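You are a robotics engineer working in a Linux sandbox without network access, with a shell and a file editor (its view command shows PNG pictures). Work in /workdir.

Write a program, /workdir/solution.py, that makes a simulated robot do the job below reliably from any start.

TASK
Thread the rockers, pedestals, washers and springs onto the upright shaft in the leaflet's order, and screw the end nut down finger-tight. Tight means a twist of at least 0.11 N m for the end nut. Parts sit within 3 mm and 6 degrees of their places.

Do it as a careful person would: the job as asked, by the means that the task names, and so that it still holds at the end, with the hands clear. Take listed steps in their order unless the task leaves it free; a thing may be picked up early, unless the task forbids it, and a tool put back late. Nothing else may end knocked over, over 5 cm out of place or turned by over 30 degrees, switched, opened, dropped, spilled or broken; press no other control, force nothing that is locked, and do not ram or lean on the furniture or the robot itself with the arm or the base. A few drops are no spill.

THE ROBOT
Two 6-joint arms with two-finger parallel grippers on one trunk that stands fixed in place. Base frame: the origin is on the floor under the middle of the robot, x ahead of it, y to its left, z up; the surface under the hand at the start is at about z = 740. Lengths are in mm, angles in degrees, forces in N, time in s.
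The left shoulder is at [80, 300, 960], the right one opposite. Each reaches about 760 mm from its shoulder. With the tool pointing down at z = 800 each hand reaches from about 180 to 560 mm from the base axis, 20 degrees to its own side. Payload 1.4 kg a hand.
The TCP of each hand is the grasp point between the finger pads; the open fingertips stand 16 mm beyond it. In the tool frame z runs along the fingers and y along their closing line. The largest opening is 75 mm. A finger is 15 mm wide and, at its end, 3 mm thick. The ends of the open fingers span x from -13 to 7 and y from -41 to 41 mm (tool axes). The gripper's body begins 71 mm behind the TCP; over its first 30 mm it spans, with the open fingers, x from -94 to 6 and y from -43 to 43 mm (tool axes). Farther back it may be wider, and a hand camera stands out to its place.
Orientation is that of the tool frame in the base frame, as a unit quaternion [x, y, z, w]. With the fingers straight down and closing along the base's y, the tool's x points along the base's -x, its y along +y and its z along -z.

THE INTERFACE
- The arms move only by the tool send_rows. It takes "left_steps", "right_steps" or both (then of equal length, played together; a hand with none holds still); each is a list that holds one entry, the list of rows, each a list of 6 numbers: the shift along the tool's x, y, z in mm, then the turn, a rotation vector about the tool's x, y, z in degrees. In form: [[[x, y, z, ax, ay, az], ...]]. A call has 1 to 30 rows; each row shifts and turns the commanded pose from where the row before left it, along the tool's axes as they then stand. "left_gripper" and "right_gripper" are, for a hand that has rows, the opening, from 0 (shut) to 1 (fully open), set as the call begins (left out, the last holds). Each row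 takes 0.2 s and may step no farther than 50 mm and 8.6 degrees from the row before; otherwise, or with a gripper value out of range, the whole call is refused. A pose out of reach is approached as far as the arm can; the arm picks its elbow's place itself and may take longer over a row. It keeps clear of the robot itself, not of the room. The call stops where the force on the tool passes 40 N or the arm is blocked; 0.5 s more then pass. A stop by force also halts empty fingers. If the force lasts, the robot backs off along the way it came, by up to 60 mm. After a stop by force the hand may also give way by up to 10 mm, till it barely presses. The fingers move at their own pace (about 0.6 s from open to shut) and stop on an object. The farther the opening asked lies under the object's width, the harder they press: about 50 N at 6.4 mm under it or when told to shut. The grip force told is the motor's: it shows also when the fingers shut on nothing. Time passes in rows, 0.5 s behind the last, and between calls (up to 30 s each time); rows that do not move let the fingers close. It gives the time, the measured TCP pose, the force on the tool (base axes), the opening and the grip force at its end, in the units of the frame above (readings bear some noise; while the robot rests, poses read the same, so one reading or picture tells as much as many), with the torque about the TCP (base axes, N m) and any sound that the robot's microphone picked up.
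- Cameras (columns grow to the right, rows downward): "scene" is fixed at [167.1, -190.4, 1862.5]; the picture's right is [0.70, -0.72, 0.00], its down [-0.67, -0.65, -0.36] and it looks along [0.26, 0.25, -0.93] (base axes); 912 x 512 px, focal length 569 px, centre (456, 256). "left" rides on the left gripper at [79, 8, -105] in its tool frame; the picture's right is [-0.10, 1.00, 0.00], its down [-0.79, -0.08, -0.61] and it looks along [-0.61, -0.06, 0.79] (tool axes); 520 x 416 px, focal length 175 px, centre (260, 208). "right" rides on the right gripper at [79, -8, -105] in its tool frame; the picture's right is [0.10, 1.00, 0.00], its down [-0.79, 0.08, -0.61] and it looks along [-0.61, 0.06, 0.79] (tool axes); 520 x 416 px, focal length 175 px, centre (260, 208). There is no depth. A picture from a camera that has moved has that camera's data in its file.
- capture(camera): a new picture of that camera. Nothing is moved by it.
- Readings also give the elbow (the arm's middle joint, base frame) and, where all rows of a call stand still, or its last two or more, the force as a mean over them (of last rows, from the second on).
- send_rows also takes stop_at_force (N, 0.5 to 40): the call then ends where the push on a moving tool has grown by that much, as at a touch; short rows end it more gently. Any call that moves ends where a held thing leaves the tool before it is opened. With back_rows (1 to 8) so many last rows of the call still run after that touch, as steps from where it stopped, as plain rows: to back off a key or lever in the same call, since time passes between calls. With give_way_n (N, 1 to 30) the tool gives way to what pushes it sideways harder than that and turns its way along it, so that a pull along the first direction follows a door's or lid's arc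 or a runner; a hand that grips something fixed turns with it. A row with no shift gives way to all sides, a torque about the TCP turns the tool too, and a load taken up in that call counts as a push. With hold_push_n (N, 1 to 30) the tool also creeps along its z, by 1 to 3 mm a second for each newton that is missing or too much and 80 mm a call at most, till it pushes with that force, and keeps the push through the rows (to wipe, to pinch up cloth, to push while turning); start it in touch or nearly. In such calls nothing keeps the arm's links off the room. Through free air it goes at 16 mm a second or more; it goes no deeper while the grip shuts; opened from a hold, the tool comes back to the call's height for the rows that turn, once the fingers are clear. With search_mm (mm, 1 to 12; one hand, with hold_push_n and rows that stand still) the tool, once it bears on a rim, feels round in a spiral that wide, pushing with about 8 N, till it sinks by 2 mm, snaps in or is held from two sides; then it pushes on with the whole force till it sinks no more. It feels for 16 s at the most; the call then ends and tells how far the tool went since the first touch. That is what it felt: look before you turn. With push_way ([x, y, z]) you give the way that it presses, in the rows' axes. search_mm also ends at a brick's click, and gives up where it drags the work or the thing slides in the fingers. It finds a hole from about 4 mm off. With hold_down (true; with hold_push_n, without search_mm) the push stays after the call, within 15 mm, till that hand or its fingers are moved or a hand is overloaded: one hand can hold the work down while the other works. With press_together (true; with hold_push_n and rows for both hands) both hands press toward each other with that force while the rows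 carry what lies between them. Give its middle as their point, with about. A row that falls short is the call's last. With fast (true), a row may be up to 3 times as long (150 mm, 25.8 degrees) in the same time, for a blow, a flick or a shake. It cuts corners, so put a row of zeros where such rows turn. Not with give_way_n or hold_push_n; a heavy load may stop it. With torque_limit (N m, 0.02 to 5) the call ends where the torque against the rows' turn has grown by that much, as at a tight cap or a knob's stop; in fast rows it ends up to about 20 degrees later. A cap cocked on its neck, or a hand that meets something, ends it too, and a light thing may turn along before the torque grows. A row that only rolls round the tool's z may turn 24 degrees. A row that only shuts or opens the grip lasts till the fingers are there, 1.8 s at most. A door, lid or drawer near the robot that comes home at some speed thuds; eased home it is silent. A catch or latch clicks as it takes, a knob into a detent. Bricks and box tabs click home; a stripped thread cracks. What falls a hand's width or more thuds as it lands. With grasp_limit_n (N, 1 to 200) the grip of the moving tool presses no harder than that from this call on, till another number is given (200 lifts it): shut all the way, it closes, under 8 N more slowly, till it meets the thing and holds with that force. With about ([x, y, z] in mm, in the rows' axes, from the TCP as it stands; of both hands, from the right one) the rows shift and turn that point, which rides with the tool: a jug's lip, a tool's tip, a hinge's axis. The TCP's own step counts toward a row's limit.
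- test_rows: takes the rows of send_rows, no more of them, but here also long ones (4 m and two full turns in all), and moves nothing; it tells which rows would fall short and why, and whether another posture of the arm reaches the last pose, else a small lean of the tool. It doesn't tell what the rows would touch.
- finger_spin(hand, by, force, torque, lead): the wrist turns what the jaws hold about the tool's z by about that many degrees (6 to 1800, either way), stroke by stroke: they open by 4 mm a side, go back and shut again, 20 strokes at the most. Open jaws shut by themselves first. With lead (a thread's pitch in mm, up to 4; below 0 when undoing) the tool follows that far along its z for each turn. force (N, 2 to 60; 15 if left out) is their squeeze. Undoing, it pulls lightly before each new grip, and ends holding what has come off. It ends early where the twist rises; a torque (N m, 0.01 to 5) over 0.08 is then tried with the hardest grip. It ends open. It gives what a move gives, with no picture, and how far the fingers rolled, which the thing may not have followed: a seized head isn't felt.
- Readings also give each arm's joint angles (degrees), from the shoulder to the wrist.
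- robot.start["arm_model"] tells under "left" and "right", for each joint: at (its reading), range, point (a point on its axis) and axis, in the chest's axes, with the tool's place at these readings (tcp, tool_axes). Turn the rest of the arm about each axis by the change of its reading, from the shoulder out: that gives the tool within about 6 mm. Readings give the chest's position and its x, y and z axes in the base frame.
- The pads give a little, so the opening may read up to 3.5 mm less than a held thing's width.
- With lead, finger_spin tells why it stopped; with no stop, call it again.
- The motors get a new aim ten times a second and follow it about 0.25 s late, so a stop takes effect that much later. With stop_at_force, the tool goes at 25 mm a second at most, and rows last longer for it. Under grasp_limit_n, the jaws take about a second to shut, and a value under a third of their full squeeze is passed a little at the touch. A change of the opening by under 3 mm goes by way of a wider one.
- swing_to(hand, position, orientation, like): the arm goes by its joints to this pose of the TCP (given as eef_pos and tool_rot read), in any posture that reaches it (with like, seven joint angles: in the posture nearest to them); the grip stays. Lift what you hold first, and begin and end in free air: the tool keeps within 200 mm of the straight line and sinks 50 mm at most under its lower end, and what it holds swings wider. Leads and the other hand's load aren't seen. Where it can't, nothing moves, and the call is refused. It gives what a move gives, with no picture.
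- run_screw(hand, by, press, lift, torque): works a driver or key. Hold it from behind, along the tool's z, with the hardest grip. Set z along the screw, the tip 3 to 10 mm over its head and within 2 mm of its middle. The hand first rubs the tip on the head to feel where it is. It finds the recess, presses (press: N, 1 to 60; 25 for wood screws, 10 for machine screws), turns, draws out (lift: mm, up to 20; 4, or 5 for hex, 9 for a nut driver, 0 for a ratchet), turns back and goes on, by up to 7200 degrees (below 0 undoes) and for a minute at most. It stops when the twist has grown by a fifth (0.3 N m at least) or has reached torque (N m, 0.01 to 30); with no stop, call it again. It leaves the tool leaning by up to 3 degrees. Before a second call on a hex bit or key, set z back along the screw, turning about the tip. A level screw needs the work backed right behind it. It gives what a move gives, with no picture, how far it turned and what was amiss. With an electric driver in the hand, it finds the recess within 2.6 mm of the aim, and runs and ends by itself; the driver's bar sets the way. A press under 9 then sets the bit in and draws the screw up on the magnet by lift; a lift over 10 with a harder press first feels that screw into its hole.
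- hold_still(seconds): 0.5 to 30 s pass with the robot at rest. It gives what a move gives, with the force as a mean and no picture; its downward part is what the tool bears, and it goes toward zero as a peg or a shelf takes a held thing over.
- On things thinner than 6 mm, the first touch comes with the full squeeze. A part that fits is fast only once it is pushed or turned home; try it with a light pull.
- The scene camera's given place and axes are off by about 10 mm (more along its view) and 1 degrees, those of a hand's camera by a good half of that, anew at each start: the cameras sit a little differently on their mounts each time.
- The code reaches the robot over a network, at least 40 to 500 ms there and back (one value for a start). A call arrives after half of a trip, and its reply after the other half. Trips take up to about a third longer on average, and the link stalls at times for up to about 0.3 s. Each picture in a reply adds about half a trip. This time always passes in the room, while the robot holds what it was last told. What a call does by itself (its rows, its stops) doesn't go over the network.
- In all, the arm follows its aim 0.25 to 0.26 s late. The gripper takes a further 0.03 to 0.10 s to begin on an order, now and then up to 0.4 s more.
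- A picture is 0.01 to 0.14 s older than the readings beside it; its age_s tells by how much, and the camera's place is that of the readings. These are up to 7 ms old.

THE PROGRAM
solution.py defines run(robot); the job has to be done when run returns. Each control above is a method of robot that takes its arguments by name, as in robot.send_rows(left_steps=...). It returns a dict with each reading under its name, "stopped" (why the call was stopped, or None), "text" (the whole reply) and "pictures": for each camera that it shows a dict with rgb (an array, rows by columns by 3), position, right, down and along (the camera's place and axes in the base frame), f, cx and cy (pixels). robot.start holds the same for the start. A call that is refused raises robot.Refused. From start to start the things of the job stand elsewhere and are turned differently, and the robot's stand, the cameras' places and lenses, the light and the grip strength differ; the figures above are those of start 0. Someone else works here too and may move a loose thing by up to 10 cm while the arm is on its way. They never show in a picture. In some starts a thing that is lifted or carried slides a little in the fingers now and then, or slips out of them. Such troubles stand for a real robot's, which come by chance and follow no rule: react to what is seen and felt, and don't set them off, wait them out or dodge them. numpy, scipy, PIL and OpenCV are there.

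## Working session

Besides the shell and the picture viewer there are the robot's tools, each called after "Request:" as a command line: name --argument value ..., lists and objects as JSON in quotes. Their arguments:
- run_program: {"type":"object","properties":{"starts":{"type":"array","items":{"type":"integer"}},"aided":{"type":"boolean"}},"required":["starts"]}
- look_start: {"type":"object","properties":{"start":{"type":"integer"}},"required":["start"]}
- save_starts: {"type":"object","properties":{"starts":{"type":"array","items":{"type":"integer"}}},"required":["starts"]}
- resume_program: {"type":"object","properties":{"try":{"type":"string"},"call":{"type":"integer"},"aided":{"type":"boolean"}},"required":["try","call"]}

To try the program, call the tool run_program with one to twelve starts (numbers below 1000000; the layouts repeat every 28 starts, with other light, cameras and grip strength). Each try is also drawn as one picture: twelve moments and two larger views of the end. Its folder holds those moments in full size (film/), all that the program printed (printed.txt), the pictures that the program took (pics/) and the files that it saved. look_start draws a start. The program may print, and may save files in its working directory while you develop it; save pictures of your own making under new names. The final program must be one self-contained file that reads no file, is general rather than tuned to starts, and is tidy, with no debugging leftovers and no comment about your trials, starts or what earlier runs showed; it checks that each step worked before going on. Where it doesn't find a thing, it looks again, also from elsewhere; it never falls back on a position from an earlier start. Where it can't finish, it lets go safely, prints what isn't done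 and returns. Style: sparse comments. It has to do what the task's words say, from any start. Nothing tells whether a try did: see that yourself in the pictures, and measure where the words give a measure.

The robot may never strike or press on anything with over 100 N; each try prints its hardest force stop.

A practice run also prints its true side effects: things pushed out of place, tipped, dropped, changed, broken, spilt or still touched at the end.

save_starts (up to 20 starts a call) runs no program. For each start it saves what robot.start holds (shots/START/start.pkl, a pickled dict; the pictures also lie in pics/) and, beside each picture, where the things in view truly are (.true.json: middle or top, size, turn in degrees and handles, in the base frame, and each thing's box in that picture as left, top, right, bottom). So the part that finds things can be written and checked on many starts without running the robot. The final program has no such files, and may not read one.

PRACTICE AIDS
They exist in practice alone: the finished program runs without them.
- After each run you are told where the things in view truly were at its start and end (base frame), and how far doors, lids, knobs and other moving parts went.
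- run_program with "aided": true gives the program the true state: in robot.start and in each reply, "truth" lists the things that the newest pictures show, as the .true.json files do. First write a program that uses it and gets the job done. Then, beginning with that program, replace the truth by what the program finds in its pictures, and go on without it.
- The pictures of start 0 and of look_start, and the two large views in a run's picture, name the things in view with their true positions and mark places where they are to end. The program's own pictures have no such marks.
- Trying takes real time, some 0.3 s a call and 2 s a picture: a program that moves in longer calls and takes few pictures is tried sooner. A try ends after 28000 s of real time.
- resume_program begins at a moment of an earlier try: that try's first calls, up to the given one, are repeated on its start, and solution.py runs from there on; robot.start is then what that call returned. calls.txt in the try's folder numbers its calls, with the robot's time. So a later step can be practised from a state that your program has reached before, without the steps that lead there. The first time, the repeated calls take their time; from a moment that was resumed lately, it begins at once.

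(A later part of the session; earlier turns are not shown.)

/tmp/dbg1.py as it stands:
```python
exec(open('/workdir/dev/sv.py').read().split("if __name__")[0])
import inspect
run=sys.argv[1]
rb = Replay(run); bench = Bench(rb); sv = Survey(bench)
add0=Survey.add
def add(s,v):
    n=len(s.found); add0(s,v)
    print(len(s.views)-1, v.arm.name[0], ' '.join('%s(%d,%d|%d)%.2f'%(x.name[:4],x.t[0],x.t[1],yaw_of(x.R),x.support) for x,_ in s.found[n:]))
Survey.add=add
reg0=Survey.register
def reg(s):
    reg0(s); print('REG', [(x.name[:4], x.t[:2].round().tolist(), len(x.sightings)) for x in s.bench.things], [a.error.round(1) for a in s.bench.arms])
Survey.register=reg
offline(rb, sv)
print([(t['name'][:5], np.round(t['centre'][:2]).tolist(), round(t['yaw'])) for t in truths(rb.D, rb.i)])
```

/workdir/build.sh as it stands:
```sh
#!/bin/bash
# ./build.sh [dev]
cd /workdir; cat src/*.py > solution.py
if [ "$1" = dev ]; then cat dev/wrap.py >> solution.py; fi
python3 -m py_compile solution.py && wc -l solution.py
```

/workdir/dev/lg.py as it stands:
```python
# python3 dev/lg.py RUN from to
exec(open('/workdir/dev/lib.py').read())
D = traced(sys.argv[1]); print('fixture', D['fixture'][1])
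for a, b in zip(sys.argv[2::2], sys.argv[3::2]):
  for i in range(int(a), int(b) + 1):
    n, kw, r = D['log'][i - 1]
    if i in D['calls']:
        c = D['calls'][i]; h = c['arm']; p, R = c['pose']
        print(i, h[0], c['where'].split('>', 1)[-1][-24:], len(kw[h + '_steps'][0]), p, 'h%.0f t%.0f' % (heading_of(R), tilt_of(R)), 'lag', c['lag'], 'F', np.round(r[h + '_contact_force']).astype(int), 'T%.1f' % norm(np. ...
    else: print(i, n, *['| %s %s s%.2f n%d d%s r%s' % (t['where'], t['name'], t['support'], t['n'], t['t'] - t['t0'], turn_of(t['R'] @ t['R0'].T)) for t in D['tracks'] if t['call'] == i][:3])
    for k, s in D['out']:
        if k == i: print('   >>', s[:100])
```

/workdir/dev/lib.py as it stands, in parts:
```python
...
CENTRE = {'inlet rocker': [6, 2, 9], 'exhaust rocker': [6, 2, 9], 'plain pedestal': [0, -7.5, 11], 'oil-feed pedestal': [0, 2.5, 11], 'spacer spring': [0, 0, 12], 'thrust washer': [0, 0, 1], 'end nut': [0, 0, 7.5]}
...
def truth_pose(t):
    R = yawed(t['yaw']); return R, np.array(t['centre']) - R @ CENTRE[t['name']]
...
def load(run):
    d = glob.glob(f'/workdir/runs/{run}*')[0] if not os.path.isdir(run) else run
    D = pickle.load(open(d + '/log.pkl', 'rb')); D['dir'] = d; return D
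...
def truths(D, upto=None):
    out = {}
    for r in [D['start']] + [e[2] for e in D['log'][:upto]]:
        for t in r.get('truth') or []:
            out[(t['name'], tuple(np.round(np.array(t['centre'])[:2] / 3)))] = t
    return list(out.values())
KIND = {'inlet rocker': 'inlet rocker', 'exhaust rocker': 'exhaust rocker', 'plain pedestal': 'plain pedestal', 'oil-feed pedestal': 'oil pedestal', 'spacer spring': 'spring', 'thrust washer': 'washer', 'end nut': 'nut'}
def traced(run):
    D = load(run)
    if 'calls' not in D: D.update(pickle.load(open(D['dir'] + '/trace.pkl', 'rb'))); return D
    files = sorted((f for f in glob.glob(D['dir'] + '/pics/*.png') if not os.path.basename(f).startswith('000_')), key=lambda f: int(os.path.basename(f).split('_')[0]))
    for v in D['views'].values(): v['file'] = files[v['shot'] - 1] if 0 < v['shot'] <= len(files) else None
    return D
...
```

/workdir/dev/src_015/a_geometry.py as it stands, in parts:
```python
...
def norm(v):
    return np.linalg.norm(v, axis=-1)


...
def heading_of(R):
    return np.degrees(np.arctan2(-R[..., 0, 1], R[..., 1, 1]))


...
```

```bash
cd /workdir && export OMP_NUM_THREADS=1 && (python3 /tmp/dbg1.py 014_start18 | cut -c1-700 > /tmp/o1.txt & python3 dev/sv.py d 014_start18 > /dev/null; wait); cat /tmp/o1.txt
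```

```text
0 l rock(319,101|136)0.58 rock(401,447|32)0.70 rock(387,334|68)0.63 spri(540,-52|3)0.63
1 r rack(445,-100|176)0.64 rock(371,-17|133)0.60 spri(518,-18|-1)0.88 nut(545,35|0)0.77
2 l rock(535,406|-145)0.57 rock(383,331|68)0.60 rock(312,95|133)0.63 rock(432,88|103)0.34
3 l fixt(474,137|178)0.53 rack(447,-169|0)0.67 rock(538,411|-146)0.67 rock(314,107|135)0.69 rock(651,393|-6)0.66 rock(360,-55|136)0.65 pede(691,58|-108)0.60
4 l fixt(486,142|0)0.49 rock(413,459|31)0.71 rock(397,341|67)0.73
5 r pede(576,-190|-34)0.37 rock(361,-37|130)0.57
6 r rack(438,-117|176)0.63 rock(364,3|132)0.57 pede(570,-174|74)0.62 spri(516,2|0)0.93 nut(703,-324|47)0.38
7 r rack(441,-179|175)0.32 pede(574,-178|74)0.47
REG [('fixt', [469.0, 158.0], 6), ('spri', [515.0, -5.0], 3), ('pede', [592.0, -169.0], 3), ('rack', [444.0, -101.0], 3), ('rock', [394.0, 463.0], 2), ('rock', [624.0, 404.0], 1), ('rock', [362.0, -27.0], 4), ('rock', [314.0, 122.0], 3), ('rock', [524.0, 422.0], 2), ('nut', [541.0, 58.0], 1), ('rock', [379.0, 349.0], 3), ('pede', [652.0, 104.0], 1), ('wash', [444.0, 5.0], 5), ('wash', [444.0, -47.0], 4), ('wash', [444.0, -100.0], 2), ('wash', [445.0, -153.0], 3), ('wash', [445.0, -205.0], 2)] [array([ 0.5,  0.1,  0.3,  2.7,  1.9,  0.7, 12.8,  1.4, -1.2, -0.3,  5.3,  5.7,  0. ,  0. , -0.1, -0.3]), array([  0.4,  -0.2,  -0.3,  -3.8,   0.5,  -3.1, -17.6,  -2.2,   0.1,   2. ,  -0.6,  -1.4,  -0. 
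8 l rock(315,121|138)0.75 rock(393,463|27)0.70 rock(380,352|68)0.78
9 l fixt(484,146|0)0.69 nut(557,24|5)0.90
10 r rock(312,118|137)0.67
11 r 
12 r oil (629,93|135)0.70 pede(588,-169|80)0.75 spri(636,-38|-1)0.87
REG [('fixt', [471.0, 155.0], 10), ('spri', [517.0, -7.0], 4), ('spri', [642.0, -37.0], 2), ('pede', [594.0, -169.0], 5), ('rock', [395.0, 458.0], 3), ('rock', [625.0, 402.0], 2), ('rock', [364.0, -29.0], 4), ('rock', [317.0, 120.0], 5), ('nut', [543.0, 54.0], 4), ('rock', [525.0, 420.0], 3), ('rack', [445.0, -101.0], 4), ('rock', [381.0, 347.0], 5), ('pede', [661.0, 106.0], 2), ('wash', [447.0, 3.0], 6), ('wash', [446.0, -49.0], 7), ('wash', [446.0, -101.0], 3), ('wash', [446.0, -153.0], 4), ('wash', [446.0, -205.0], 3)] [array([ 0.7,  2.6, -3. ,  3.8,  2.1,  0.8,  2. ,  1.4, -0.3, -2.1,  4.3,  9.8,  0.4, -0. , -0.1,  1.7]), array([  0.3,   0.3,  -0.4,  -4.2,   1.2,  -3.1, -18.3,   1.1,   1
[('inlet', [311.0, 122.0], 137), ('plain', [600.0, -169.0], 80), ('exhau', [520.0, 413.0], -146), ('thrus', [445.0, -204.0], -90), ('space', [639.0, -37.0], -101), ('thrus', [445.0, -152.0], -90), ('inlet', [397.0, 461.0], 32), ('oil-f', [632.0, 95.0], 135), ('exhau', [629.0, 401.0], -6), ('thrus', [445.0, -100.0], -90), ('space', [516.0, -7.0], -83), ('thrus', [445.0, -48.0], -90), ('inlet', [358.0, -25.0], 137), ('plain', [268.0, -10.0], -112), ('exhau', [381.0, 352.0], 68), ('thrus', [445.0, 4.0], -90)]
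```

View /tmp/a.png

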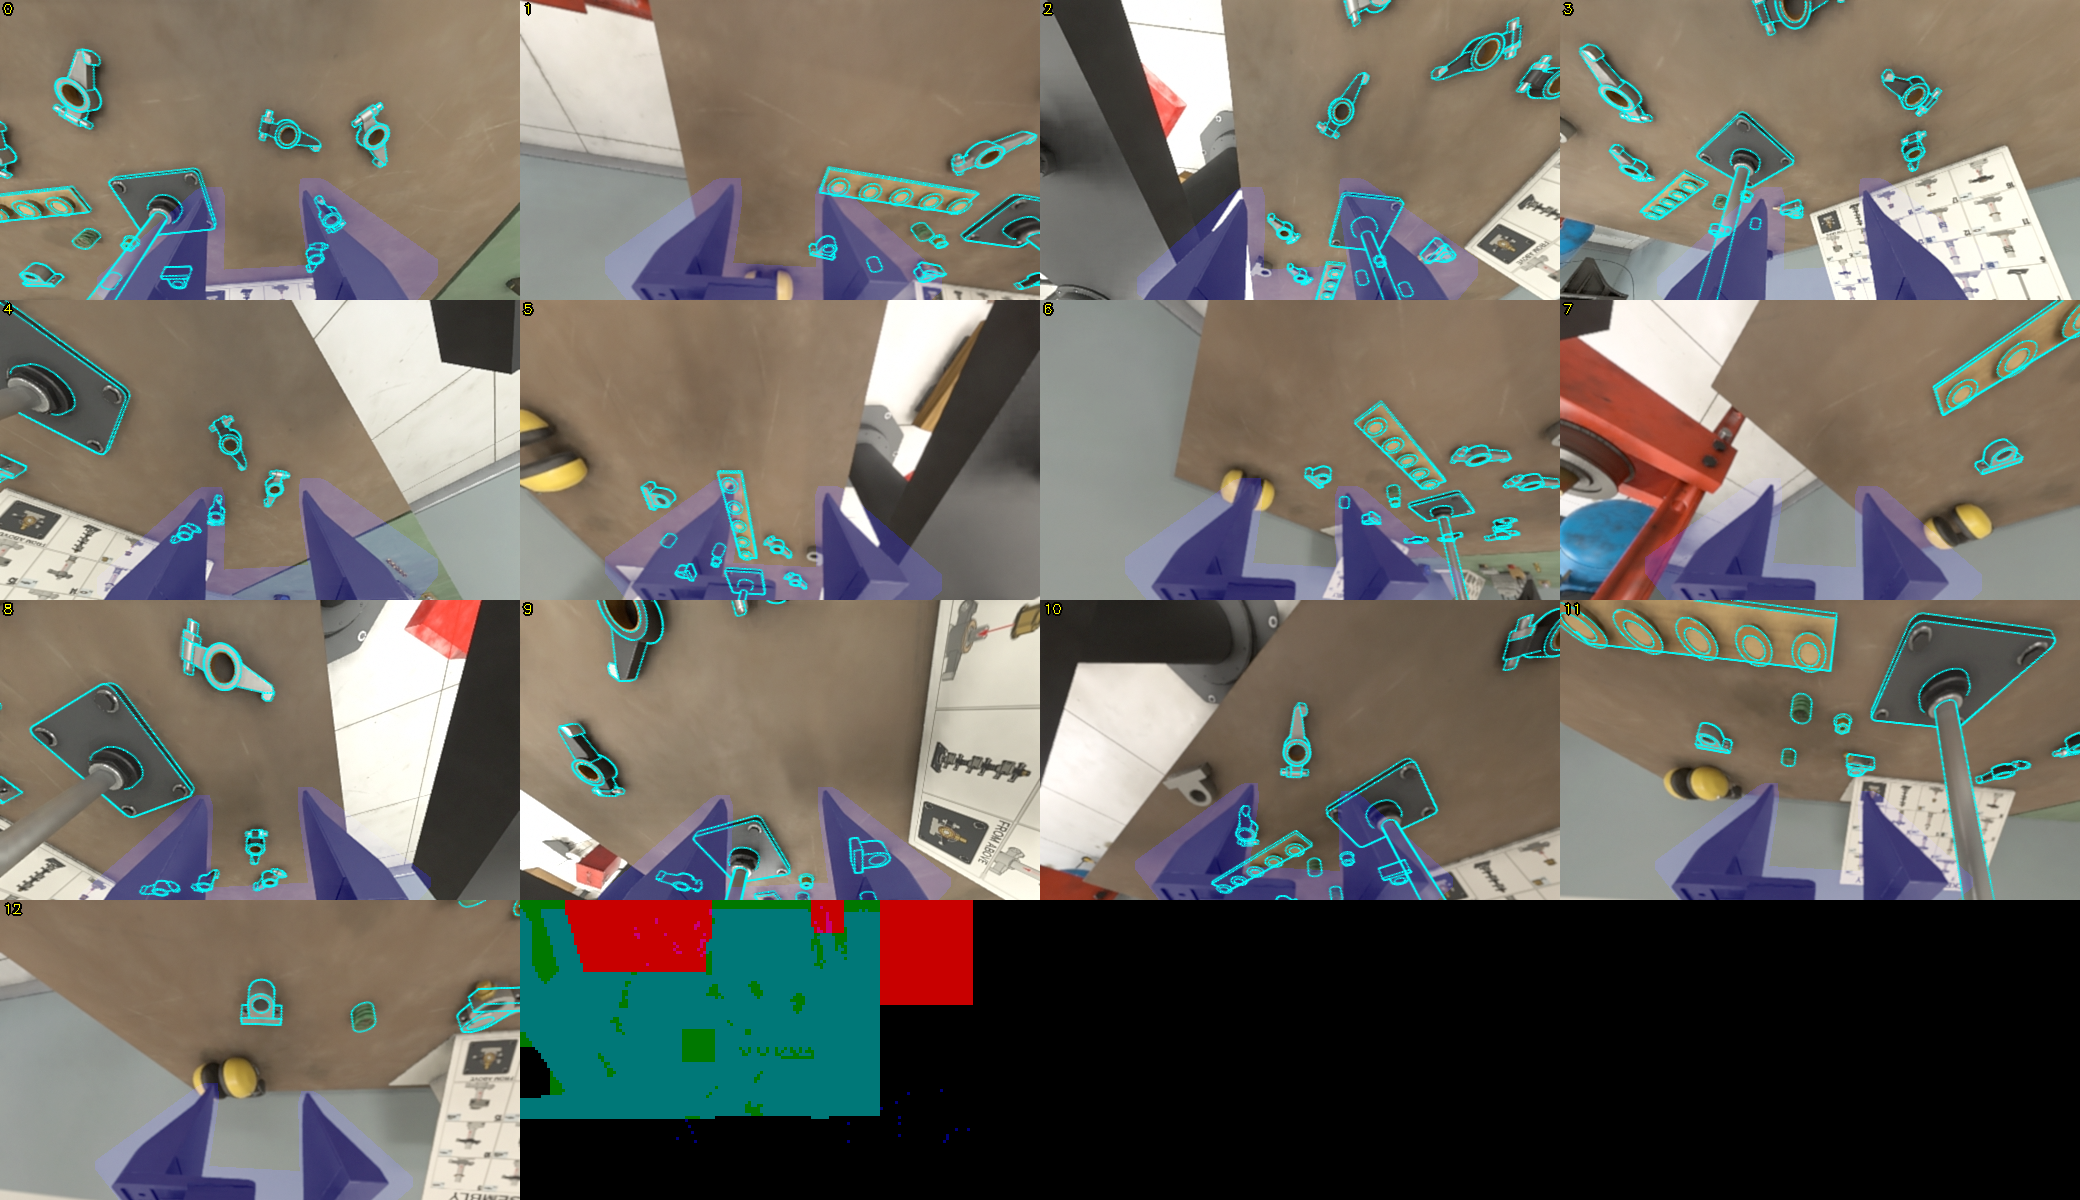

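```bash
cd /workdir && ./build.sh dev
```

```text
1763 solution.py
```

Request:
run_program --starts '[0,5,9,11]' --aided true

```text
start 0: the program ran to its end; ended at 638 s after 302 calls; force stops 0; side effects: rocker washer3 is still touched; picture: runs/016_start0/film.png
truly, at the start (base frame, mm): inlet rocker middle [414.0, 194.0, 749.0], turned 107.0 degrees; plain pedestal middle [641.0, -80.0, 751.0], turned 3.0 degrees; exhaust rocker middle [326.0, 259.0, 749.0], turned 82.0 degrees; thrust washer middle [445.0, -304.0, 757.0], turned -90.0 degrees; spacer spring middle [525.0, -310.0, 752.0], turned 104.0 degrees; thrust washer middle [445.0, -252.0, 757.0], turned -90.0 degrees; inlet rocker middle [551.0, 191.0, 749.0], turned -138.0 degrees; oil-feed pedestal middle [742.0, -176.0, 751.0], turned -156.0 degrees; exhaust rocker middle [339.0, -117.0, 749.0], turned -76.0 degrees; thrust washer middle [445.0, -200.0, 757.0], turned -90.0 degrees; spacer spring middle [477.0, -404.0, 752.0], turned 177.0 degrees; thrust washer middle [445.0, -148.0, 757.0], turned -90.0 degrees; inlet rocker middle [454.0, 347.0, 749.0], turned 124.0 degrees; plain pedestal middle [602.0, 56.0, 751.0], turned 128.0 degrees; exhaust rocker middle [306.0, 105.0, 749.0], turned -39.0 degrees; thrust washer middle [445.0, -96.0, 757.0], turned -90.0 degrees
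truly, at the end (base frame, mm): inlet rocker middle [472.0, 50.0, 785.0], turned -89.0 degrees; plain pedestal middle [463.0, 55.0, 805.0], turned -89.0 degrees; exhaust rocker middle [326.0, 259.0, 749.0], turned 82.0 degrees; thrust washer middle [469.0, 60.0, 1060.0], turned -80.0 degrees; spacer spring middle [525.0, -310.0, 752.0], turned 104.0 degrees; thrust washer middle [445.0, -252.0, 757.0], turned -90.0 degrees; inlet rocker middle [551.0, 191.0, 749.0], turned -138.0 degrees; oil-feed pedestal middle [742.0, -176.0, 751.0], turned -156.0 degrees; exhaust rocker middle [472.0, 50.0, 825.0], turned -93.0 degrees; thrust washer middle [445.0, -200.0, 757.0], turned -90.0 degrees; spacer spring middle [477.0, -404.0, 752.0], turned 177.0 degrees; thrust washer middle [445.0, -148.0, 757.0], turned -90.0 degrees; inlet rocker middle [454.0, 347.0, 749.0], turned 124.0 degrees; plain pedestal middle [602.0, 56.0, 751.0], turned 128.0 degrees; exhaust rocker middle [306.0, 105.0, 749.0], turned -39.0 degrees; thrust washer middle [445.0, -96.0, 757.0], turned -90.0 degrees
lution.py", line 1704, in run
    part = self.fit(kind)
  File "solution.py", line 1698, in fit
    raise Trouble(f"the {kind} is not on the shaft")
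<run_path>.Trouble: the washer is not on the shaft

calls 302 cpu 71 stack 3 troubles 11

start 5: the program ran to its end; ended at 250 s after 119 calls; force stops 3, the hardest at 40 N; side effects: rocker pedestal13 is still touched; picture: runs/016_start5/film.png
truly, at the start (base frame, mm): inlet rocker middle [489.0, 153.0, 749.0], turned 49.0 degrees; plain pedestal middle [417.0, -279.0, 751.0], turned 39.0 degrees; exhaust rocker middle [558.0, 271.0, 749.0], turned -29.0 degrees; thrust washer middle [545.0, -404.0, 757.0], turned -90.0 degrees; spacer spring middle [425.0, -37.0, 752.0], turned -165.0 degrees; thrust washer middle [545.0, -352.0, 757.0], turned -90.0 degrees; inlet rocker middle [585.0, 92.0, 749.0], turned -130.0 degrees; oil-feed pedestal middle [644.0, -447.0, 751.0], turned 55.0 degrees; exhaust rocker middle [653.0, -209.0, 749.0], turned -113.0 degrees; thrust washer middle [545.0, -300.0, 757.0], turned -90.0 degrees; spacer spring middle [371.0, -348.0, 752.0], turned 68.0 degrees; thrust washer middle [545.0, -248.0, 757.0], turned -90.0 degrees; inlet rocker middle [464.0, -153.0, 749.0], turned -21.0 degrees; plain pedestal middle [661.0, -310.0, 751.0], turned -113.0 degrees; exhaust rocker middle [386.0, 202.0, 749.0], turned -90.0 degrees; thrust washer middle [545.0, -196.0, 757.0], turned -90.0 degrees
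truly, at the end (base frame, mm): inlet rocker middle [489.0, 153.0, 749.0], turned 49.0 degrees; plain pedestal middle [417.0, -279.0, 751.0], turned 39.0 degrees; exhaust rocker middle [558.0, 271.0, 749.0], turned -29.0 degrees; thrust washer middle [545.0, -404.0, 757.0], turned -90.0 degrees; spacer spring middle [425.0, -37.0, 752.0], turned -165.0 degrees; thrust washer middle [545.0, -352.0, 757.0], turned -90.0 degrees; inlet rocker middle [567.0, -50.0, 785.0], turned -140.0 degrees; oil-feed pedestal middle [644.0, -447.0, 751.0], turned 55.0 degrees; exhaust rocker middle [653.0, -209.0, 749.0], turned -113.0 degrees; thrust washer middle [545.0, -300.0, 757.0], turned -90.0 degrees; spacer spring middle [371.0, -348.0, 752.0], turned 68.0 degrees; thrust washer middle [545.0, -248.0, 757.0], turned -90.0 degrees; inlet rocker middle [464.0, -153.0, 749.0], turned -21.0 degrees; plain pedestal middle [563.0, -47.0, 805.0], turned -79.0 degrees; exhaust rocker middle [386.0, 202.0, 749.0], turned -90.0 degrees; thrust washer middle [545.0, -196.0, 757.0], turned -90.0 degrees
_path>.Trouble: the right arm stopped: stopped in row 2 (right hand): the force on the tool passed its limit at 40 N (the readings are from after the stop); the commanded pose is now the measured one

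calls 119 cpu 46 stack 2 troubles 0

start 9: the program ran to its end; ended at 733 s after 366 calls; force stops 2, the hardest at 40 N; side effects: rocker washer15 is still touched; picture: runs/016_start9/film.png
truly, at the start (base frame, mm): inlet rocker middle [520.0, 217.0, 749.0], turned 92.0 degrees; plain pedestal middle [650.0, -213.0, 751.0], turned 17.0 degrees; exhaust rocker middle [514.0, 330.0, 749.0], turned 13.0 degrees; thrust washer middle [495.0, -354.0, 757.0], turned -90.0 degrees; spacer spring middle [409.0, 54.0, 752.0], turned 179.0 degrees; thrust washer middle [495.0, -302.0, 757.0], turned -90.0 degrees; inlet rocker middle [631.0, 180.0, 749.0], turned -151.0 degrees; oil-feed pedestal middle [395.0, -146.0, 751.0], turned 27.0 degrees; exhaust rocker middle [417.0, -26.0, 749.0], turned -140.0 degrees; thrust washer middle [495.0, -250.0, 757.0], turned -90.0 degrees; spacer spring middle [554.0, -145.0, 752.0], turned -167.0 degrees; thrust washer middle [495.0, -198.0, 757.0], turned -90.0 degrees; inlet rocker middle [323.0, 71.0, 749.0], turned -82.0 degrees; plain pedestal middle [635.0, -334.0, 751.0], turned -93.0 degrees; exhaust rocker middle [404.0, 139.0, 749.0], turned 60.0 degrees; thrust washer middle [495.0, -146.0, 757.0], turned -90.0 degrees
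truly, at the end (base frame, mm): inlet rocker middle [523.0, 1.0, 785.0], turned -76.0 degrees; plain pedestal middle [650.0, -213.0, 751.0], turned 17.0 degrees; exhaust rocker middle [522.0, 0.0, 825.0], turned -90.0 degrees; thrust washer middle [495.0, -354.0, 757.0], turned -90.0 degrees; spacer spring middle [520.0, 5.0, 848.0], turned -121.0 degrees; thrust washer middle [495.0, -302.0, 757.0], turned -90.0 degrees; inlet rocker middle [631.0, 180.0, 749.0], turned -151.0 degrees; oil-feed pedestal middle [395.0, -146.0, 751.0], turned 27.0 degrees; exhaust rocker middle [417.0, -26.0, 749.0], turned -140.0 degrees; thrust washer middle [495.0, -250.0, 757.0], turned -90.0 degrees; spacer spring middle [554.0, -145.0, 752.0], turned -167.0 degrees; thrust washer middle [520.0, 5.0, 835.0], turned 51.0 degrees; inlet rocker middle [303.0, 73.0, 749.0], turned -43.0 degrees; plain pedestal middle [512.0, 5.0, 805.0], turned -90.0 degrees; exhaust rocker middle [404.0, 139.0, 749.0], turned 60.0 degrees; thrust washer middle [521.0, 9.0, 1054.0], turned -10.0 degrees
truly, parts that move: bronze bush slides from 0 (shut) to 24 (open) mm: 0 at the start, 0 to 0 on the way, 0 at the end
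lution.py", line 1704, in run
    part = self.fit(kind)
  File "solution.py", line 1698, in fit
    raise Trouble(f"the {kind} is not on the shaft")
<run_path>.Trouble: the washer is not on the shaft

calls 366 cpu 73 stack 5 troubles 11

start 11: the program ran to its end; ended at 1094 s after 638 calls; force stops 1, the hardest at 40 N; side effects: rocker nut on the floor; picture: runs/016_start11/film.png
truly, at the start (base frame, mm): inlet rocker middle [529.0, 287.0, 749.0], turned 44.0 degrees; plain pedestal middle [552.0, -96.0, 751.0], turned 6.0 degrees; exhaust rocker middle [319.0, 202.0, 749.0], turned -118.0 degrees; thrust washer middle [445.0, -354.0, 757.0], turned -90.0 degrees; spacer spring middle [533.0, -215.0, 752.0], turned -105.0 degrees; thrust washer middle [445.0, -302.0, 757.0], turned -90.0 degrees; inlet rocker middle [351.0, 87.0, 749.0], turned 171.0 degrees; oil-feed pedestal middle [332.0, -175.0, 751.0], turned 152.0 degrees; exhaust rocker middle [444.0, 144.0, 749.0], turned -66.0 degrees; thrust washer middle [445.0, -250.0, 757.0], turned -90.0 degrees; spacer spring middle [275.0, -42.0, 752.0], turned 124.0 degrees; thrust washer middle [445.0, -198.0, 757.0], turned -90.0 degrees; inlet rocker middle [345.0, -8.0, 749.0], turned 117.0 degrees; plain pedestal middle [359.0, -307.0, 751.0], turned -172.0 degrees; exhaust rocker middle [339.0, 319.0, 749.0], turned 113.0 degrees; thrust washer middle [445.0, -146.0, 757.0], turned -90.0 degrees
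truly, at the end (base frame, mm): inlet rocker middle [472.0, 0.0, 872.0], turned -89.0 degrees; plain pedestal middle [463.0, 5.0, 805.0], turned -89.0 degrees; exhaust rocker middle [473.0, 0.0, 825.0], turned -89.0 degrees; thrust washer middle [470.0, 5.0, 835.0], turned -52.0 degrees; spacer spring middle [471.0, 6.0, 848.0], turned -108.0 degrees; thrust washer middle [470.0, 5.0, 861.0], turned -80.0 degrees; inlet rocker middle [471.0, 0.0, 785.0], turned -99.0 degrees; oil-feed pedestal middle [472.0, 5.0, 892.0], turned -90.0 degrees; exhaust rocker middle [472.0, 1.0, 912.0], turned -91.0 degrees; thrust washer middle [470.0, 5.0, 948.0], turned -81.0 degrees; spacer spring middle [470.0, 4.0, 935.0], turned 160.0 degrees; thrust washer middle [470.0, 5.0, 922.0], turned -94.0 degrees; inlet rocker middle [472.0, 1.0, 958.0], turned -90.0 degrees; plain pedestal middle [462.0, 5.0, 978.0], turned -90.0 degrees; exhaust rocker middle [472.0, 0.0, 998.0], turned -91.0 degrees; thrust washer middle [470.0, 5.0, 1009.0], turned -111.0 degrees
e Trouble(f"the {self.name} arm stopped: {stopped}")
<run_path>.Trouble: the right arm stopped: stopped in row 4 (right hand): the held thing left the tool; the commanded pose is now the measured one

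calls 638 cpu 103 stack 17 troubles 4
```

```bash
cd /workdir && export OMP_NUM_THREADS=1 && cat > dev/out.py <<'EOF'
# prints the program's messages:  python3 dev/out.py RUN...
import pickle, sys, glob
for run in sys.argv[1:]:
    D = pickle.load(open(glob.glob(f'/workdir/runs/{run}*')[0] + '/log.pkl' if not glob.glob(f'/workdir/runs/{run}') else f'/workdir/runs/{run}/log.pkl', 'rb')); print('==', run); last = None
    ev = [(k, s[-150:]) for k, s in D['out']]
    for k, s in ev:
        if s != last: print(k, s)
        last = s
EOF
python3 dev/out.py 016_start0 016_start5 016_start9 016_start11 | cut -c1-160
```

```text
== 016_start0
49 missing []
49 restage inlet rocker [417.6 191.2 740. ] left 180 0.0 -9
64 direct inlet rocker [398.8 200.6 740. ] right 180 54.0 -10
89 inlet rocker s0.76 [ 0.6 -0.3  0.4] 1.1
89 restage plain pedestal [641.3 -72.  740. ] right 0 44.0 -3
106 direct plain pedestal [559.7 -80.  740. ] right 90 50.0 -0
126 trouble: the plain pedestal doesn't go onto the shaft
141 plain pedestal s0.79 [-0.2  0.3  1.6] 0.5
141 direct exhaust rocker [ 335.9 -112.5  740. ] right 180 54.0 -10
164 exhaust rocker s0.81 [0.1 0.3 0.1] -1.5
164 direct washer [ 445.6 -304.4  756. ] right 75 54.0 -9
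184 trouble: the washer doesn't go onto the shaft
302 kind)
  File "solution.py", line 1698, in fit
    raise Trouble(f"the {kind} is not on the shaft")
<run_path>.Trouble: the washer is not on the shaft

== 016_start5
47 missing []
47 direct inlet rocker [587.5  97.1 740. ] right 170 54.0 -13
64 stopped in row 16 (right hand): the force on the tool passed its limit at 40 N (the readings are from after the stop); the commanded pose is now the m
64 row 16 (right hand): the force on the tool passed its limit at 40 N (the readings are from after the stop); the commanded pose is now the measured one
67 inlet rocker s0.58 [ 0.4 -0.4  0.2] -3.7
78 inlet rocker s0.51 [-0.  -0.3  0.8] -0.5
78 direct plain pedestal [ 667.6 -314.2  740. ] right 90 44.0 -6
98 stopped in row 16 (right hand): the force on the tool passed its limit at 40 N (the readings are from after the stop); the commanded pose is now the m
98 row 16 (right hand): the force on the tool passed its limit at 40 N (the readings are from after the stop); the commanded pose is now the measured one
101 plain pedestal s0.82 [ 0.  -0.9  1.3] 13.0
114 plain pedestal s0.67 [-0.  -0.3  1.1] 9.2
119 stopped in row 2 (right hand): the force on the tool passed its limit at 40 N (the readings are from after the stop); the commanded pose is now the me
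119 row 2 (right hand): the force on the tool passed its limit at 40 N (the readings are from after the stop); the commanded pose is now the measured one

== 016_start9
47 missing []
47 direct inlet rocker [320.7  76.4 740. ] right 170 54.0 -12
56   t=130.6 [] stopped in row 1 (right hand): the held thing left the tool; the commanded pose is now the measured one
56 trouble: the right arm stopped: stopped in row 1 (right hand): the held thing left the tool; the commanded pose is now the measur
62 restage inlet rocker [523.5 212.7 740. ] left 0 0.0 -9
77 direct inlet rocker [520.2 200.  740. ] left 0 54.0 -11
102 inlet rocker s0.55 [ 0.3  0.1 -2.6] 3.2
115 inlet rocker s0.63 [-0.2  0.1 -0.2] -1.0
115 direct plain pedestal [ 643.1 -336.5  740. ] right 90 44.0 -3
137 plain pedestal s0.81 [-0.2  0.5  1.5] -0.6
137 direct exhaust rocker [511.6 328.7 740. ] left 0 54.0 -11
158 stopped in row 16 (left hand): the force on the tool passed its limit at 40 N (the readings are from after the stop); the commanded pose is now the me
158  row 16 (left hand): the force on the tool passed its limit at 40 N (the readings are from after the stop); the commanded pose is now the measured one
161 exhaust rocker s0.70 [ 0.5  0.1 -0.2] -6.5
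172 exhaust rocker s0.71 [-0.1  0.   0.6] -0.9
172 direct washer [ 495.7 -199.   756. ] right -60 54.0 -9
197 washer s0.93 [0.2 0.1 0.7] -129.9
197 direct spring [410.  54. 740.] right 15 54.0 -7
216 stopped in row 4 (right hand): the force on the tool passed its limit at 40 N (the readings are from after the stop); the commanded pose is now the me
216  row 4 (right hand): the force on the tool passed its limit at 40 N (the readings are from after the stop); the commanded pose is now the measured one
219 spring s0.91 [ 0.2  1.  -0.7] 150.1
219 direct washer [ 496.  -147.2  756. ] right 0 54.0 -9
242 trouble: the washer doesn't go onto the shaft
366 kind)
  File "solution.py", line 1698, in fit
    raise Trouble(f"the {kind} is not on the shaft")
<run_path>.Trouble: the washer is not on the shaft

== 016_start11
47 missing []
47 direct inlet rocker [356.1  90.2 740. ] right 180 54.0 -10
70 inlet rocker s0.68 [0.3 0.2 1.3] 1.2
70 direct plain pedestal [551.9 -88.3 740. ] right 90 50.0 -0
91 plain pedestal s0.83 [-0.1  0.1  1.2] -1.3
91 direct exhaust rocker [319.4 209.4 740. ] right 180 54.0 -10
116 exhaust rocker s0.88 [-0.7  0.3  0.1] 2.2
116 direct washer [ 445.7 -354.8  756. ] right 60 54.0 -9
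139 washer s0.98 [ 0.3 -0.1  0.5] 114.9
139 direct spring [ 533.7 -215.   740. ] right 90 54.0 -6
162 spring s0.83 [0.2 0.2 0.6] 84.9
162 direct washer [ 445.1 -302.5  756. ] right 75 54.0 -9
180 stopped in row 6 (right hand): the force on the tool passed its limit at 40 N (the readings are from after the stop); the commanded pose is now the me
180  row 6 (right hand): the force on the tool passed its limit at 40 N (the readings are from after the stop); the commanded pose is now the measured one
183 washer s0.93 [ 0.3 -0.3  0.9] 99.9
183 direct inlet rocker [526.9 283.2 740. ] left -20 54.0 -15
210 inlet rocker s0.44 [ 0.8 -0.1 -1.3] -2.4
210 restage oil pedestal [ 332.8 -172.8  740. ] right 270 0.0 -3
228 direct oil pedestal [ 560.4 -200.8  740. ] right 90 50.0 -0
250 oil pedestal s0.81 [ 0.3 -0.4  1.4] -0.1
250 restage exhaust rocker [440.4 149.1 740. ] left 0 15.0 -9
265 direct exhaust rocker [440.3 161.5 740. ] left 0 54.0 -10
288 exhaust rocker s0.69 [ 0.1 -0.2  0.7] -0.5
288 direct washer [ 445.2 -197.7  756. ] right 90 50.0 -8
310 washer s0.96 [ 0.4 -0.1  1. ] 84.9
310 direct spring [274.1 -41.1 740. ] left -120 50.0 0
336 spring s0.71 [-0.3 -0.3  2.2] 124.9
336 direct washer [ 445.2 -250.2  756. ] right 75 50.0 -8
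360 trouble: the washer doesn't go onto the shaft
392 washer s0.84 [0.5 0.1 1.5] 99.9
392 restage inlet rocker [347.8 -10.5 740. ] left 180 15.0 -1
409 direct inlet rocker [361.3 -79.3 740. ] right 180 50.0 -0
433 inlet rocker s0.73 [ 0.5 -0.2  1.9] 0.9
433 direct plain pedestal [ 360.1 -314.9  740. ] right 90 44.0 -9
453 trouble: the plain pedestal doesn't go onto the shaft
467 plain pedestal s0.77 [ 0.8 -1.7  2.2] 2.1
467 restage exhaust rocker [343.3 315.9 740. ] left 180 0.0 -1
482 direct exhaust rocker [359.7 319.9 740. ] left 0 50.0 -0
506 exhaust rocker s0.71 [ 0.4 -0.3  0.8] 0.6
506 direct washer [ 444.9 -145.6  756. ] right 105 50.0 -8
531 washer s0.93 [ 0.4 -0.1  1.5] 69.9
531 direct nut [ 323.6 -399.5  740. ] right 60 44.0 -7
544 trouble: the fingers didn't close on the nut
544 direct nut [ 321.4 -399.7  740. ] right 60 50.0 0
561   t=945.9 ['heard: thud'] 
562   t=948.0 ['heard: thud, thud'] 
567 stroke 0 s0.31 1028.9 [   0.1   -0.1 1030.3] [-0.5 -0.2 -2. ]
589 stroke 5 s0.49 1027.7 [  -0.7   -0.6 1028.9] [ 3.8 -1.2 -2. ]
611 stroke 10 s0.57 1026.4 [   0.5    0.4 1025. ] [-0.5  0.7  0.6]
632 stroke 15 s0.56 1023.7 [  -0.4   -0.1 1023.2] [0.7 0.8 0.9]
638   t=1094.3 [] stopped in row 4 (right hand): the held thing left the tool; the commanded pose is now the measured one
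638 ")
<run_path>.Trouble: the right arm stopped: stopped in row 4 (right hand): the held thing left the tool; the commanded pose is now the measured one
```

```bash
cd /workdir && export OMP_NUM_THREADS=1 && python3 dev/lg.py 016_start0 118 139 166 192 | cut -c1-220
```

```text
fixture [470.1  55.7 740. ]
118 r thread>go 2 [ 438.1   55.4 1050.6] h1 t50 lag [2.1 1.8 6.6] F [2 4 0] T0.1 w 53.5 
119 r thread>settle>go 1 [ 439.2   56.1 1049.7] h1 t50 lag [2.1 0.6 9.4] F [-1 -1 -3] T0.1 w 53.5 
120 r thread>settle>go 1 [ 439.3   55.9 1050.6] h1 t50 lag [ 1.5  0.4 11.1] F [-3 -6 -6] T0.1 w 53.5 
121 r thread>pass_rim>go 5 [ 439.9   55.8 1031.4] h1 t50 lag [0.9 0.6 9.4] F [2 3 1] T0.1 w 53.5 
122 r thread>pass_rim>go 6 [ 442.6   55.7 1027.5] h0 t53 lag [ -0.8   0.3 -14.1] F [-1  2  5] T0.0 w 53.5 
123 r thread>pass_rim>go 24 [ 442.7   56.1 1027.9] h0 t52 lag [ -1.4   0.3 -14.4] F [0 0 5] T0.1 w 53.5 
124 r thread>pass_rim>go 24 [ 443.8   55.8 1028.4] h1 t51 lag [ -2.8   0.8 -14.8] F [2 7 7] T0.1 w 53.5 
125 r thread>pass_rim>go 30 [ 444.2   55.7 1027.8] h1 t51 lag [ -3.3   0.9 -14.1] F [-5 -5  0] T0.1 w 53.5 
126 r thread>pass_rim>go 2 [ 444.1   55.7 1028.2] h0 t51 lag [ -2.8   0.5 -14.5] F [0 2 5] T0.1 w 53.5 
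   >> trouble: the plain pedestal doesn't go onto the shaft
127 r recover>go 9 [ 445.7   58.2 1072.9] h0 t51 lag [ 0.4 -1.4  6.7] F [-3 -4 -4] T0.1 w 53.5 
128 r thread>travel>sweep 4 [ 385.8   54.9 1060. ] h0 t49 lag [-1.  -1.   8.9] F [1 4 1] T0.1 w 53.5 
129 capture | learn fixture s0.80 n309 d[ 0.7 -0.2  1.5] r[ 0.3 -0.1  0.1] | check_load pedestal s0.94 n124 d[-0.2  0.3  0.1] r[-0.1 -0.  -0.8]
130 r thread>go 3 [ 436.6   53.8 1064.4] h1 t50 lag [1.8 1.4 4.5] F [-3 -3 -2] T0.1 w 53.5 
131 r thread>go 2 [ 439.7   55.9 1047.4] h2 t50 lag [ 1.  -0.1  9.2] F [ 5 12  6] T0.1 w 53.5 
132 r thread>settle>go 1 [ 439.2   55.3 1051.5] h2 t50 lag [ 1.2 -0.8  9.7] F [ 0  1 -2] T0.0 w 53.5 
133 r thread>settle>go 1 [ 439.9   54.3 1053.1] h1 t50 lag [ 0.5 -0.4  9.1] F [ 6 10  6] T0.1 w 53.5 
134 r thread>pass_rim>go 5 [ 439.9   53.7 1031.2] h1 t50 lag [ 0.9 -0.2 10.1] F [6 9 2] T0.1 w 53.5 
135 r thread>pass_rim>go 6 [ 440.9   53.  1006.5] h1 t51 lag [0.  0.4 7.7] F [4 8 1] T0.1 w 53.5 
136 r thread>seat>go 19 [440.5  53.  834.8] h1 t51 lag [ 1.6 -0.7  1.2] F [-4 -4  0] T0.1 w 53.5 
137 r thread>seat>go 5 [439.9  53.5 814.5] h1 t51 lag [ 0.1  1.  -0.6] F [-3 -3  2] T0.1 w 53.5 
138 r thread>seat>settle>go 1 [440.   53.8 811.8] h1 t51 lag [ 0.   0.8 -0.5] F [-2 -3  0] T0.1 w 53.5 
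139 r thread>seat>release>grip 1 [440.   53.8 812. ] h1 t51 lag [-0.2  1.  -0.7] F [-1 -1  1] T0.1 w 68.6 
166 capture | learn fixture s0.82 n150 d[-0.8 -1.  -1.6] r[ 0.2 -0.2 -0.1] | learn spring s0.97 n66 d[ 2.4  3.4 -2.3] r[-0.4  0.2 -0.2] | learn nut s0.80 n59 d[ 0.1  0.1 -1. ] r[-0.1  0.  -0.2]
167 r fetch>pick>lower>go 4 [ 444.7 -311.3  786.6] h75 t53 lag [-2.5  0.3 -2.4] F [0 1 1] T0.0 w 46.3 
168 r fetch>pick>lower>go 4 [ 442.4 -311.1  770.6] h75 t54 lag [-2.1 -0.2 -2.2] F [-2  2  2] T0.1 w 46.3 
169 capture | pick washer s0.71 n67 d[-1.5 -3.8  2.5] r[ 0.4  0.4 -0. ]
170 r fetch>pick>go 2 [ 439.  -315.5  765.1] h75 t54 lag [ 0.  -0.2 -0.3] F [0 1 0] T0.0 w 46.3 
171 r fetch>pick>settle>go 1 [ 441.6 -316.6  766.5] h75 t54 lag [-1.   0.3 -0.4] F [-2  1  1] T0.0 w 46.3 
172 r fetch>pick>close_on>grip 1 [ 441.4 -316.1  767.2] h75 t54 lag [-0.7  0.3 -1. ] F [0 0 0] T0.1 w 29.6 
173 r fetch>pick>go 4 [ 439.1 -315.4  836.8] h75 t54 lag [ 1.7 -0.4  4.6] F [-4  3 -1] T0.1 w 29.6 
174 r thread>travel>sweep 16 [ 467.5   -9.9 1054.9] h85 t54 lag [-2.6  0.4  6. ] F [-8 -3 -5] T0.1 w 29.6 
175 capture | learn fixture s0.76 n189 d[-0.8 -1.9 -0. ] r[ 0.3  0.2 -0.1] | check_load washer s0.95 n49 d[-0.1 -0.1 -2.5] r[0.4 0.7 0. ]
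176 r thread>go 3 [ 472.1   45.8 1064.4] h85 t54 lag [-2.3 -0.3 -1.1] F [-8 -5 -6] T0.1 w 29.6 
177 r thread>go 3 [ 469.8   46.4 1043.3] h85 t53 lag [-2.5 -0.3  3.3] F [9 4 4] T0.1 w 29.6 
178 r thread>settle>go 1 [ 468.7   46.2 1046.1] h85 t54 lag [-1.9 -0.   3.9] F [3 1 1] T0.1 w 29.6 
179 r thread>pass_rim>go 5 [ 467.5   45.6 1025.5] h85 t54 lag [-0.7  0.6  3.6] F [ 0  0 -1] T0.1 w 29.6 
180 r thread>pass_rim>go 6 [ 467.8   49.8 1021.9] h86 t56 lag [ -2.2  -1.6 -20.3] F [2 0 7] T0.1 w 29.6 
181 r thread>pass_rim>go 24 [ 469.1   48.  1022.1] h85 t55 lag [ -2.   -1.7 -20.4] F [2 0 6] T0.1 w 29.6 
182 r thread>pass_rim>go 24 [ 469.8   48.4 1021.9] h85 t54 lag [ -2.7  -2.1 -20.1] F [ 0 -1  5] T0.1 w 29.6 
183 r thread>pass_rim>go 30 [ 469.4   49.1 1021.9] h85 t54 lag [ -3.2  -1.9 -19.9] F [-5 -4  1] T0.1 w 29.6 
184 r thread>pass_rim>go 2 [ 469.2   49.3 1022.4] h85 t54 lag [ -3.1  -1.9 -20.5] F [5 2 7] T0.1 w 29.6 
   >> trouble: the washer doesn't go onto the shaft
185 r recover>go 9 [ 468.3   48.6 1065.8] h85 t54 lag [-1.4  0.3  2.1] F [-11  -6  -8] T0.1 w 29.6 
186 r thread>travel>sweep 4 [ 466.    -5.5 1059.4] h85 t53 lag [-2.4 -2.   3.9] F [4 1 2] T0.0 w 29.6 
187 capture | learn fixture s0.78 n191 d[-0.3 -1.9  0.6] r[ 0.3  0.  -0.2] | check_load washer s0.97 n49 d[ 0.  -0.1  0. ] r[0.  0.3 0. ]
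188 r thread>go 3 [ 470.3   45.  1064.2] h85 t54 lag [-0.6  0.6 -0.9] F [-11  -7  -7] T0.2 w 29.6 
189 r thread>go 3 [ 470.8   45.8 1040.8] h85 t53 lag [-2.2  1.1  6. ] F [-8 -5 -5] T0.2 w 29.6 
190 r thread>settle>go 2 [ 469.4   46.3 1045.2] h85 t53 lag [-2.1  1.2  7.1] F [ 0  0 -1] T0.1 w 29.6 
191 r thread>pass_rim>go 5 [ 468.8   46.5 1028.2] h85 t54 lag [-1.5  1.   3. ] F [4 2 2] T0.0 w 29.6 
192 r thread>pass_rim>go 6 [ 467.5   49.8 1022.3] h86 t56 lag [ -1.6  -0.2 -18.4] F [ 1 -2  6] T0.1 w 29.6 
```

```bash
cd /workdir && export OMP_NUM_THREADS=1 && cat > dev/ld.py <<'EOF'
# estimated load vs truth, relative to the shaft: python3 dev/ld.py RUN a b
exec(open('/workdir/dev/lib.py').read())
D = traced(sys.argv[1]); T0 = [t for t in D['start']['truth']]
W = np.array([t['centre'] for t in truths(D, 50) if t['name'] == 'thrust washer']); S = np.array([np.median(W[:, 0]) + 25, W[:, 1].min() + 104 + 255, 0]).round()
print('shaft', S)
for i in range(int(sys.argv[2]), int(sys.argv[3]) + 1):
    n, kw, r = D['log'][i - 1]; c = D['calls'].get(i)
    if c and c['load']:
        k, R, t = c['load']; T = [x for x in r.get('truth') or [] if x['name'] in CENTRE and KIND[x['name']] == k]
        x = min(T, key=lambda x: norm(truth_pose(x)[1] - t), default=None); p, Rt = c['pose']
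        s = '' if x is None or norm(truth_pose(x)[1] - t) > 30 else 'true %s tilt %s yaw %s' % (truth_pose(x)[1] - S, x['tilt'], x['yaw'])
        print(i, c['arm'][0], c['where'].split('>', 1)[-1][-18:], 'h%.0f' % heading_of(Rt), 'est', t - c['axis'] * [1, 1, 0], 'lean', (R[:, 2] * 57.3)[:2], s, 'lag', c['lag'])
EOF
python3 dev/ld.py 016_start0 115 137 | cut -c1-200;  python3 dev/ld.py 016_start0 172 196 | cut -c1-200
```

```text
shaft [470.  55.   0.]
115 r hread>travel>sweep h-0 est [ -56.    -3.3 1047.2] lean [0.8 0.7] true [ -57.5    0.  1047. ] tilt 1 yaw -90.0 lag [1.5 2.3 4.3]
117 r thread>go h1 est [  -2.6   -1.3 1046.6] lean [0.5 0.5] true [  -4.5    2.  1046. ] tilt 0 yaw -90.0 lag [1.5 2.  5. ]
118 r thread>go h1 est [  -1.1   -0.1 1033.3] lean [0.8 0.8] true [  -2.5    3.  1032. ] tilt 1 yaw -90.0 lag [2.1 1.8 6.6]
119 r thread>settle>go h1 est [   0.1    0.7 1032.6] lean [0.4 0.5] true [  -1.5    4.  1031. ] tilt 1 yaw -90.0 lag [2.1 0.6 9.4]
120 r thread>settle>go h1 est [   0.2    0.7 1033.7] lean [0.  0.1] true [  -1.5    3.1 1033. ] tilt 0 yaw -89.0 lag [ 1.5  0.4 11.1]
121 r thread>pass_rim>go h1 est [   0.8    0.5 1014.4] lean [0.2 0.2] true [  -1.5    3.1 1013. ] tilt 0 yaw -89.0 lag [0.9 0.6 9.4]
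122 r thread>pass_rim>go h0 est [   4.2    0.7 1011.7] lean [-2.1 -1.6] true [   1.5    3.  1012. ] tilt 3 yaw -90.0 lag [ -0.8   0.3 -14.1]
123 r thread>pass_rim>go h0 est [   4.1    0.9 1011.8] lean [-1.5 -0.9] true [   1.5    3.  1012. ] tilt 2 yaw -90.0 lag [ -1.4   0.3 -14.4]
124 r thread>pass_rim>go h1 est [   4.9    0.6 1011.8] lean [-0.6 -0.1] true [   2.5    3.  1012. ] tilt 1 yaw -90.0 lag [ -2.8   0.8 -14.8]
125 r thread>pass_rim>go h1 est [   5.3    0.4 1010.9] lean [-0.1 -0. ] true [   2.5    3.  1012. ] tilt 1 yaw -90.0 lag [ -3.3   0.9 -14.1]
126 r thread>pass_rim>go h0 est [   5.2    0.4 1011.3] lean [-0.2 -0.2] true [   2.5    3.  1012. ] tilt 1 yaw -90.0 lag [ -2.8   0.5 -14.5]
127 r recover>go h0 est [   6.7    2.9 1056.1] lean [-0.2 -0.5] true [   5.5    5.  1055. ] tilt 1 yaw -90.0 lag [ 0.4 -1.4  6.7]
128 r hread>travel>sweep h0 est [ -53.6   -0.8 1042.5] lean [1.1 1.1] true [ -55.5    2.  1041. ] tilt 1 yaw -90.0 lag [-1.  -1.   8.9]
130 r thread>go h1 est [  -2.9   -0.9 1047.1] lean [0.7 0.6] true [  -4.5    1.1 1047. ] tilt 1 yaw -89.0 lag [1.8 1.4 4.5]
131 r thread>go h2 est [   0.2    1.3 1030.1] lean [0.8 0.8] true [  -1.5    4.1 1028. ] tilt 1 yaw -89.0 lag [ 1.  -0.1  9.2]
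132 r thread>settle>go h2 est [  -0.2    0.9 1034.3] lean [0.6 0.4] true [  -2.5    3.1 1033. ] tilt 0 yaw -89.0 lag [ 1.2 -0.8  9.7]
133 r thread>settle>go h1 est [   0.6   -0.2 1036.2] lean [0.1 0. ] true [  -1.5    2.1 1035. ] tilt 0 yaw -89.0 lag [ 0.5 -0.4  9.1]
134 r thread>pass_rim>go h1 est [   0.6   -0.8 1014.3] lean [0.1 0.1] true [  -1.5    2.1 1013. ] tilt 0 yaw -89.0 lag [ 0.9 -0.2 10.1]
135 r thread>pass_rim>go h1 est [  1.7  -1.7 989.8] lean [-0.3  0.2] true [ -0.5   0.1 988. ] tilt 1 yaw -89.0 lag [0.  0.4 7.7]
136 r thread>seat>go h1 est [  1.5  -1.5 818.5] lean [-1.  -0.7] true [ -0.5   0.1 818. ] tilt 2 yaw -89.0 lag [ 1.6 -0.7  1.2]
137 r thread>seat>go h1 est [  0.8  -0.9 797.9] lean [-0.4 -0.4] true [ -0.5   0.1 798. ] tilt 1 yaw -89.0 lag [ 0.1  1.  -0.6]
shaft [470.  55.   0.]
173 r fetch>pick>go h75 est [ -28.7 -362.   828. ] lean [ 0.7 -0.2] true [ -28. -359.  825.] tilt 1 yaw -90.0 lag [ 1.7 -0.4  4.6]
174 r hread>travel>sweep h85 est [  -1.7  -56.3 1046. ] lean [0.5 0.6] true [  -3.  -54. 1044.] tilt 1 yaw -80.0 lag [-2.6  0.4  6. ]
176 r thread>go h85 est [   3.    -0.7 1053. ] lean [-0.1  0.1] true [   2.    2. 1053.] tilt 1 yaw -80.0 lag [-2.3 -0.3 -1.1]
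177 r thread>go h85 est [   0.5   -0.2 1031.8] lean [0.5 0.3] true [  -1.    2. 1031.] tilt 1 yaw -80.0 lag [-2.5 -0.3  3.3]
178 r thread>settle>go h85 est [  -0.5   -0.3 1034.7] lean [0.1 0.2] true [  -2.    2. 1034.] tilt 1 yaw -80.0 lag [-1.9 -0.   3.9]
179 r thread>pass_rim>go h85 est [  -1.7   -0.9 1014. ] lean [0.2 0.2] true [  -3.    2. 1014.] tilt 1 yaw -80.0 lag [-0.7  0.6  3.6]
180 r thread>pass_rim>go h86 est [  -1.3    3.7 1010.9] lean [-1.4 -2.3] true [  -1.    4. 1012.] tilt 3 yaw -80.0 lag [ -2.2  -1.6 -20.3]
181 r thread>pass_rim>go h85 est [   0.1    1.7 1010.9] lean [-1.  -0.9] true [  -1.    4. 1012.] tilt 2 yaw -80.0 lag [ -2.   -1.7 -20.4]
182 r thread>pass_rim>go h85 est [   0.7    1.9 1010.6] lean [-0.6 -0.2] true [   0.    4. 1012.] tilt 2 yaw -80.0 lag [ -2.7  -2.1 -20.1]
183 r thread>pass_rim>go h85 est [   0.2    2.6 1010.5] lean [ 0.1 -0. ] true [   0.    4. 1012.] tilt 1 yaw -80.0 lag [ -3.2  -1.9 -19.9]
184 r thread>pass_rim>go h85 est [   0.1    2.8 1011.1] lean [-0.2 -0.3] true [   0.    4. 1012.] tilt 1 yaw -80.0 lag [ -3.1  -1.9 -20.5]
185 r recover>go h85 est [  -0.8    2.2 1054.4] lean [-0.3 -0.3] true [  -2.    5. 1055.] tilt 1 yaw -80.0 lag [-1.4  0.3  2.1]
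186 r hread>travel>sweep h85 est [  -3.3  -52.1 1048. ] lean [0.5 0.5] true [  -4.  -50. 1047.] tilt 1 yaw -80.0 lag [-2.4 -2.   3.9]
188 r thread>go h85 est [   1.3   -1.6 1052.8] lean [0.1 0.1] true [   0.    1. 1053.] tilt 1 yaw -80.0 lag [-0.6  0.6 -0.9]
189 r thread>go h85 est [   1.7   -0.9 1029.3] lean [0.7 0.7] true [   0.    2. 1029.] tilt 2 yaw -80.0 lag [-2.2  1.1  6. ]
190 r thread>settle>go h85 est [   0.3   -0.4 1033.8] lean [0.4 0.4] true [  -1.    3. 1033.] tilt 2 yaw -80.0 lag [-2.1  1.2  7.1]
191 r thread>pass_rim>go h85 est [  -0.3   -0.1 1016.8] lean [0.1 0.2] true [  -2.    3. 1016.] tilt 2 yaw -80.0 lag [-1.5  1.   3. ]
192 r thread>pass_rim>go h86 est [  -1.4    3.6 1011.3] lean [-1.3 -2. ] true [  -1.    4. 1012.] tilt 3 yaw -80.0 lag [ -1.6  -0.2 -18.4]
193 r thread>pass_rim>go h85 est [   0.1    1.8 1010.9] lean [-0.8 -0.8] true [  -1.    4. 1012.] tilt 2 yaw -80.0 lag [ -1.5  -0.5 -18.1]
194 r thread>pass_rim>go h85 est [   0.5    2.1 1010.9] lean [-0.2 -0.4] true [  -1.    4. 1012.] tilt 2 yaw -80.0 lag [ -2.3  -0.7 -18. ]
195 r thread>pass_rim>go h85 est [   1.7    1.9 1010.4] lean [-0.2  0.1] true [   0.    4. 1012.] tilt 2 yaw -80.0 lag [ -3.5  -0.7 -17.6]
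196 r thread>pass_rim>go h85 est [   1.3    2.  1011.2] lean [-0.5 -0.3] true [   0.    4. 1012.] tilt 2 yaw -80.0 lag [ -2.9  -0.8 -18.4]
```

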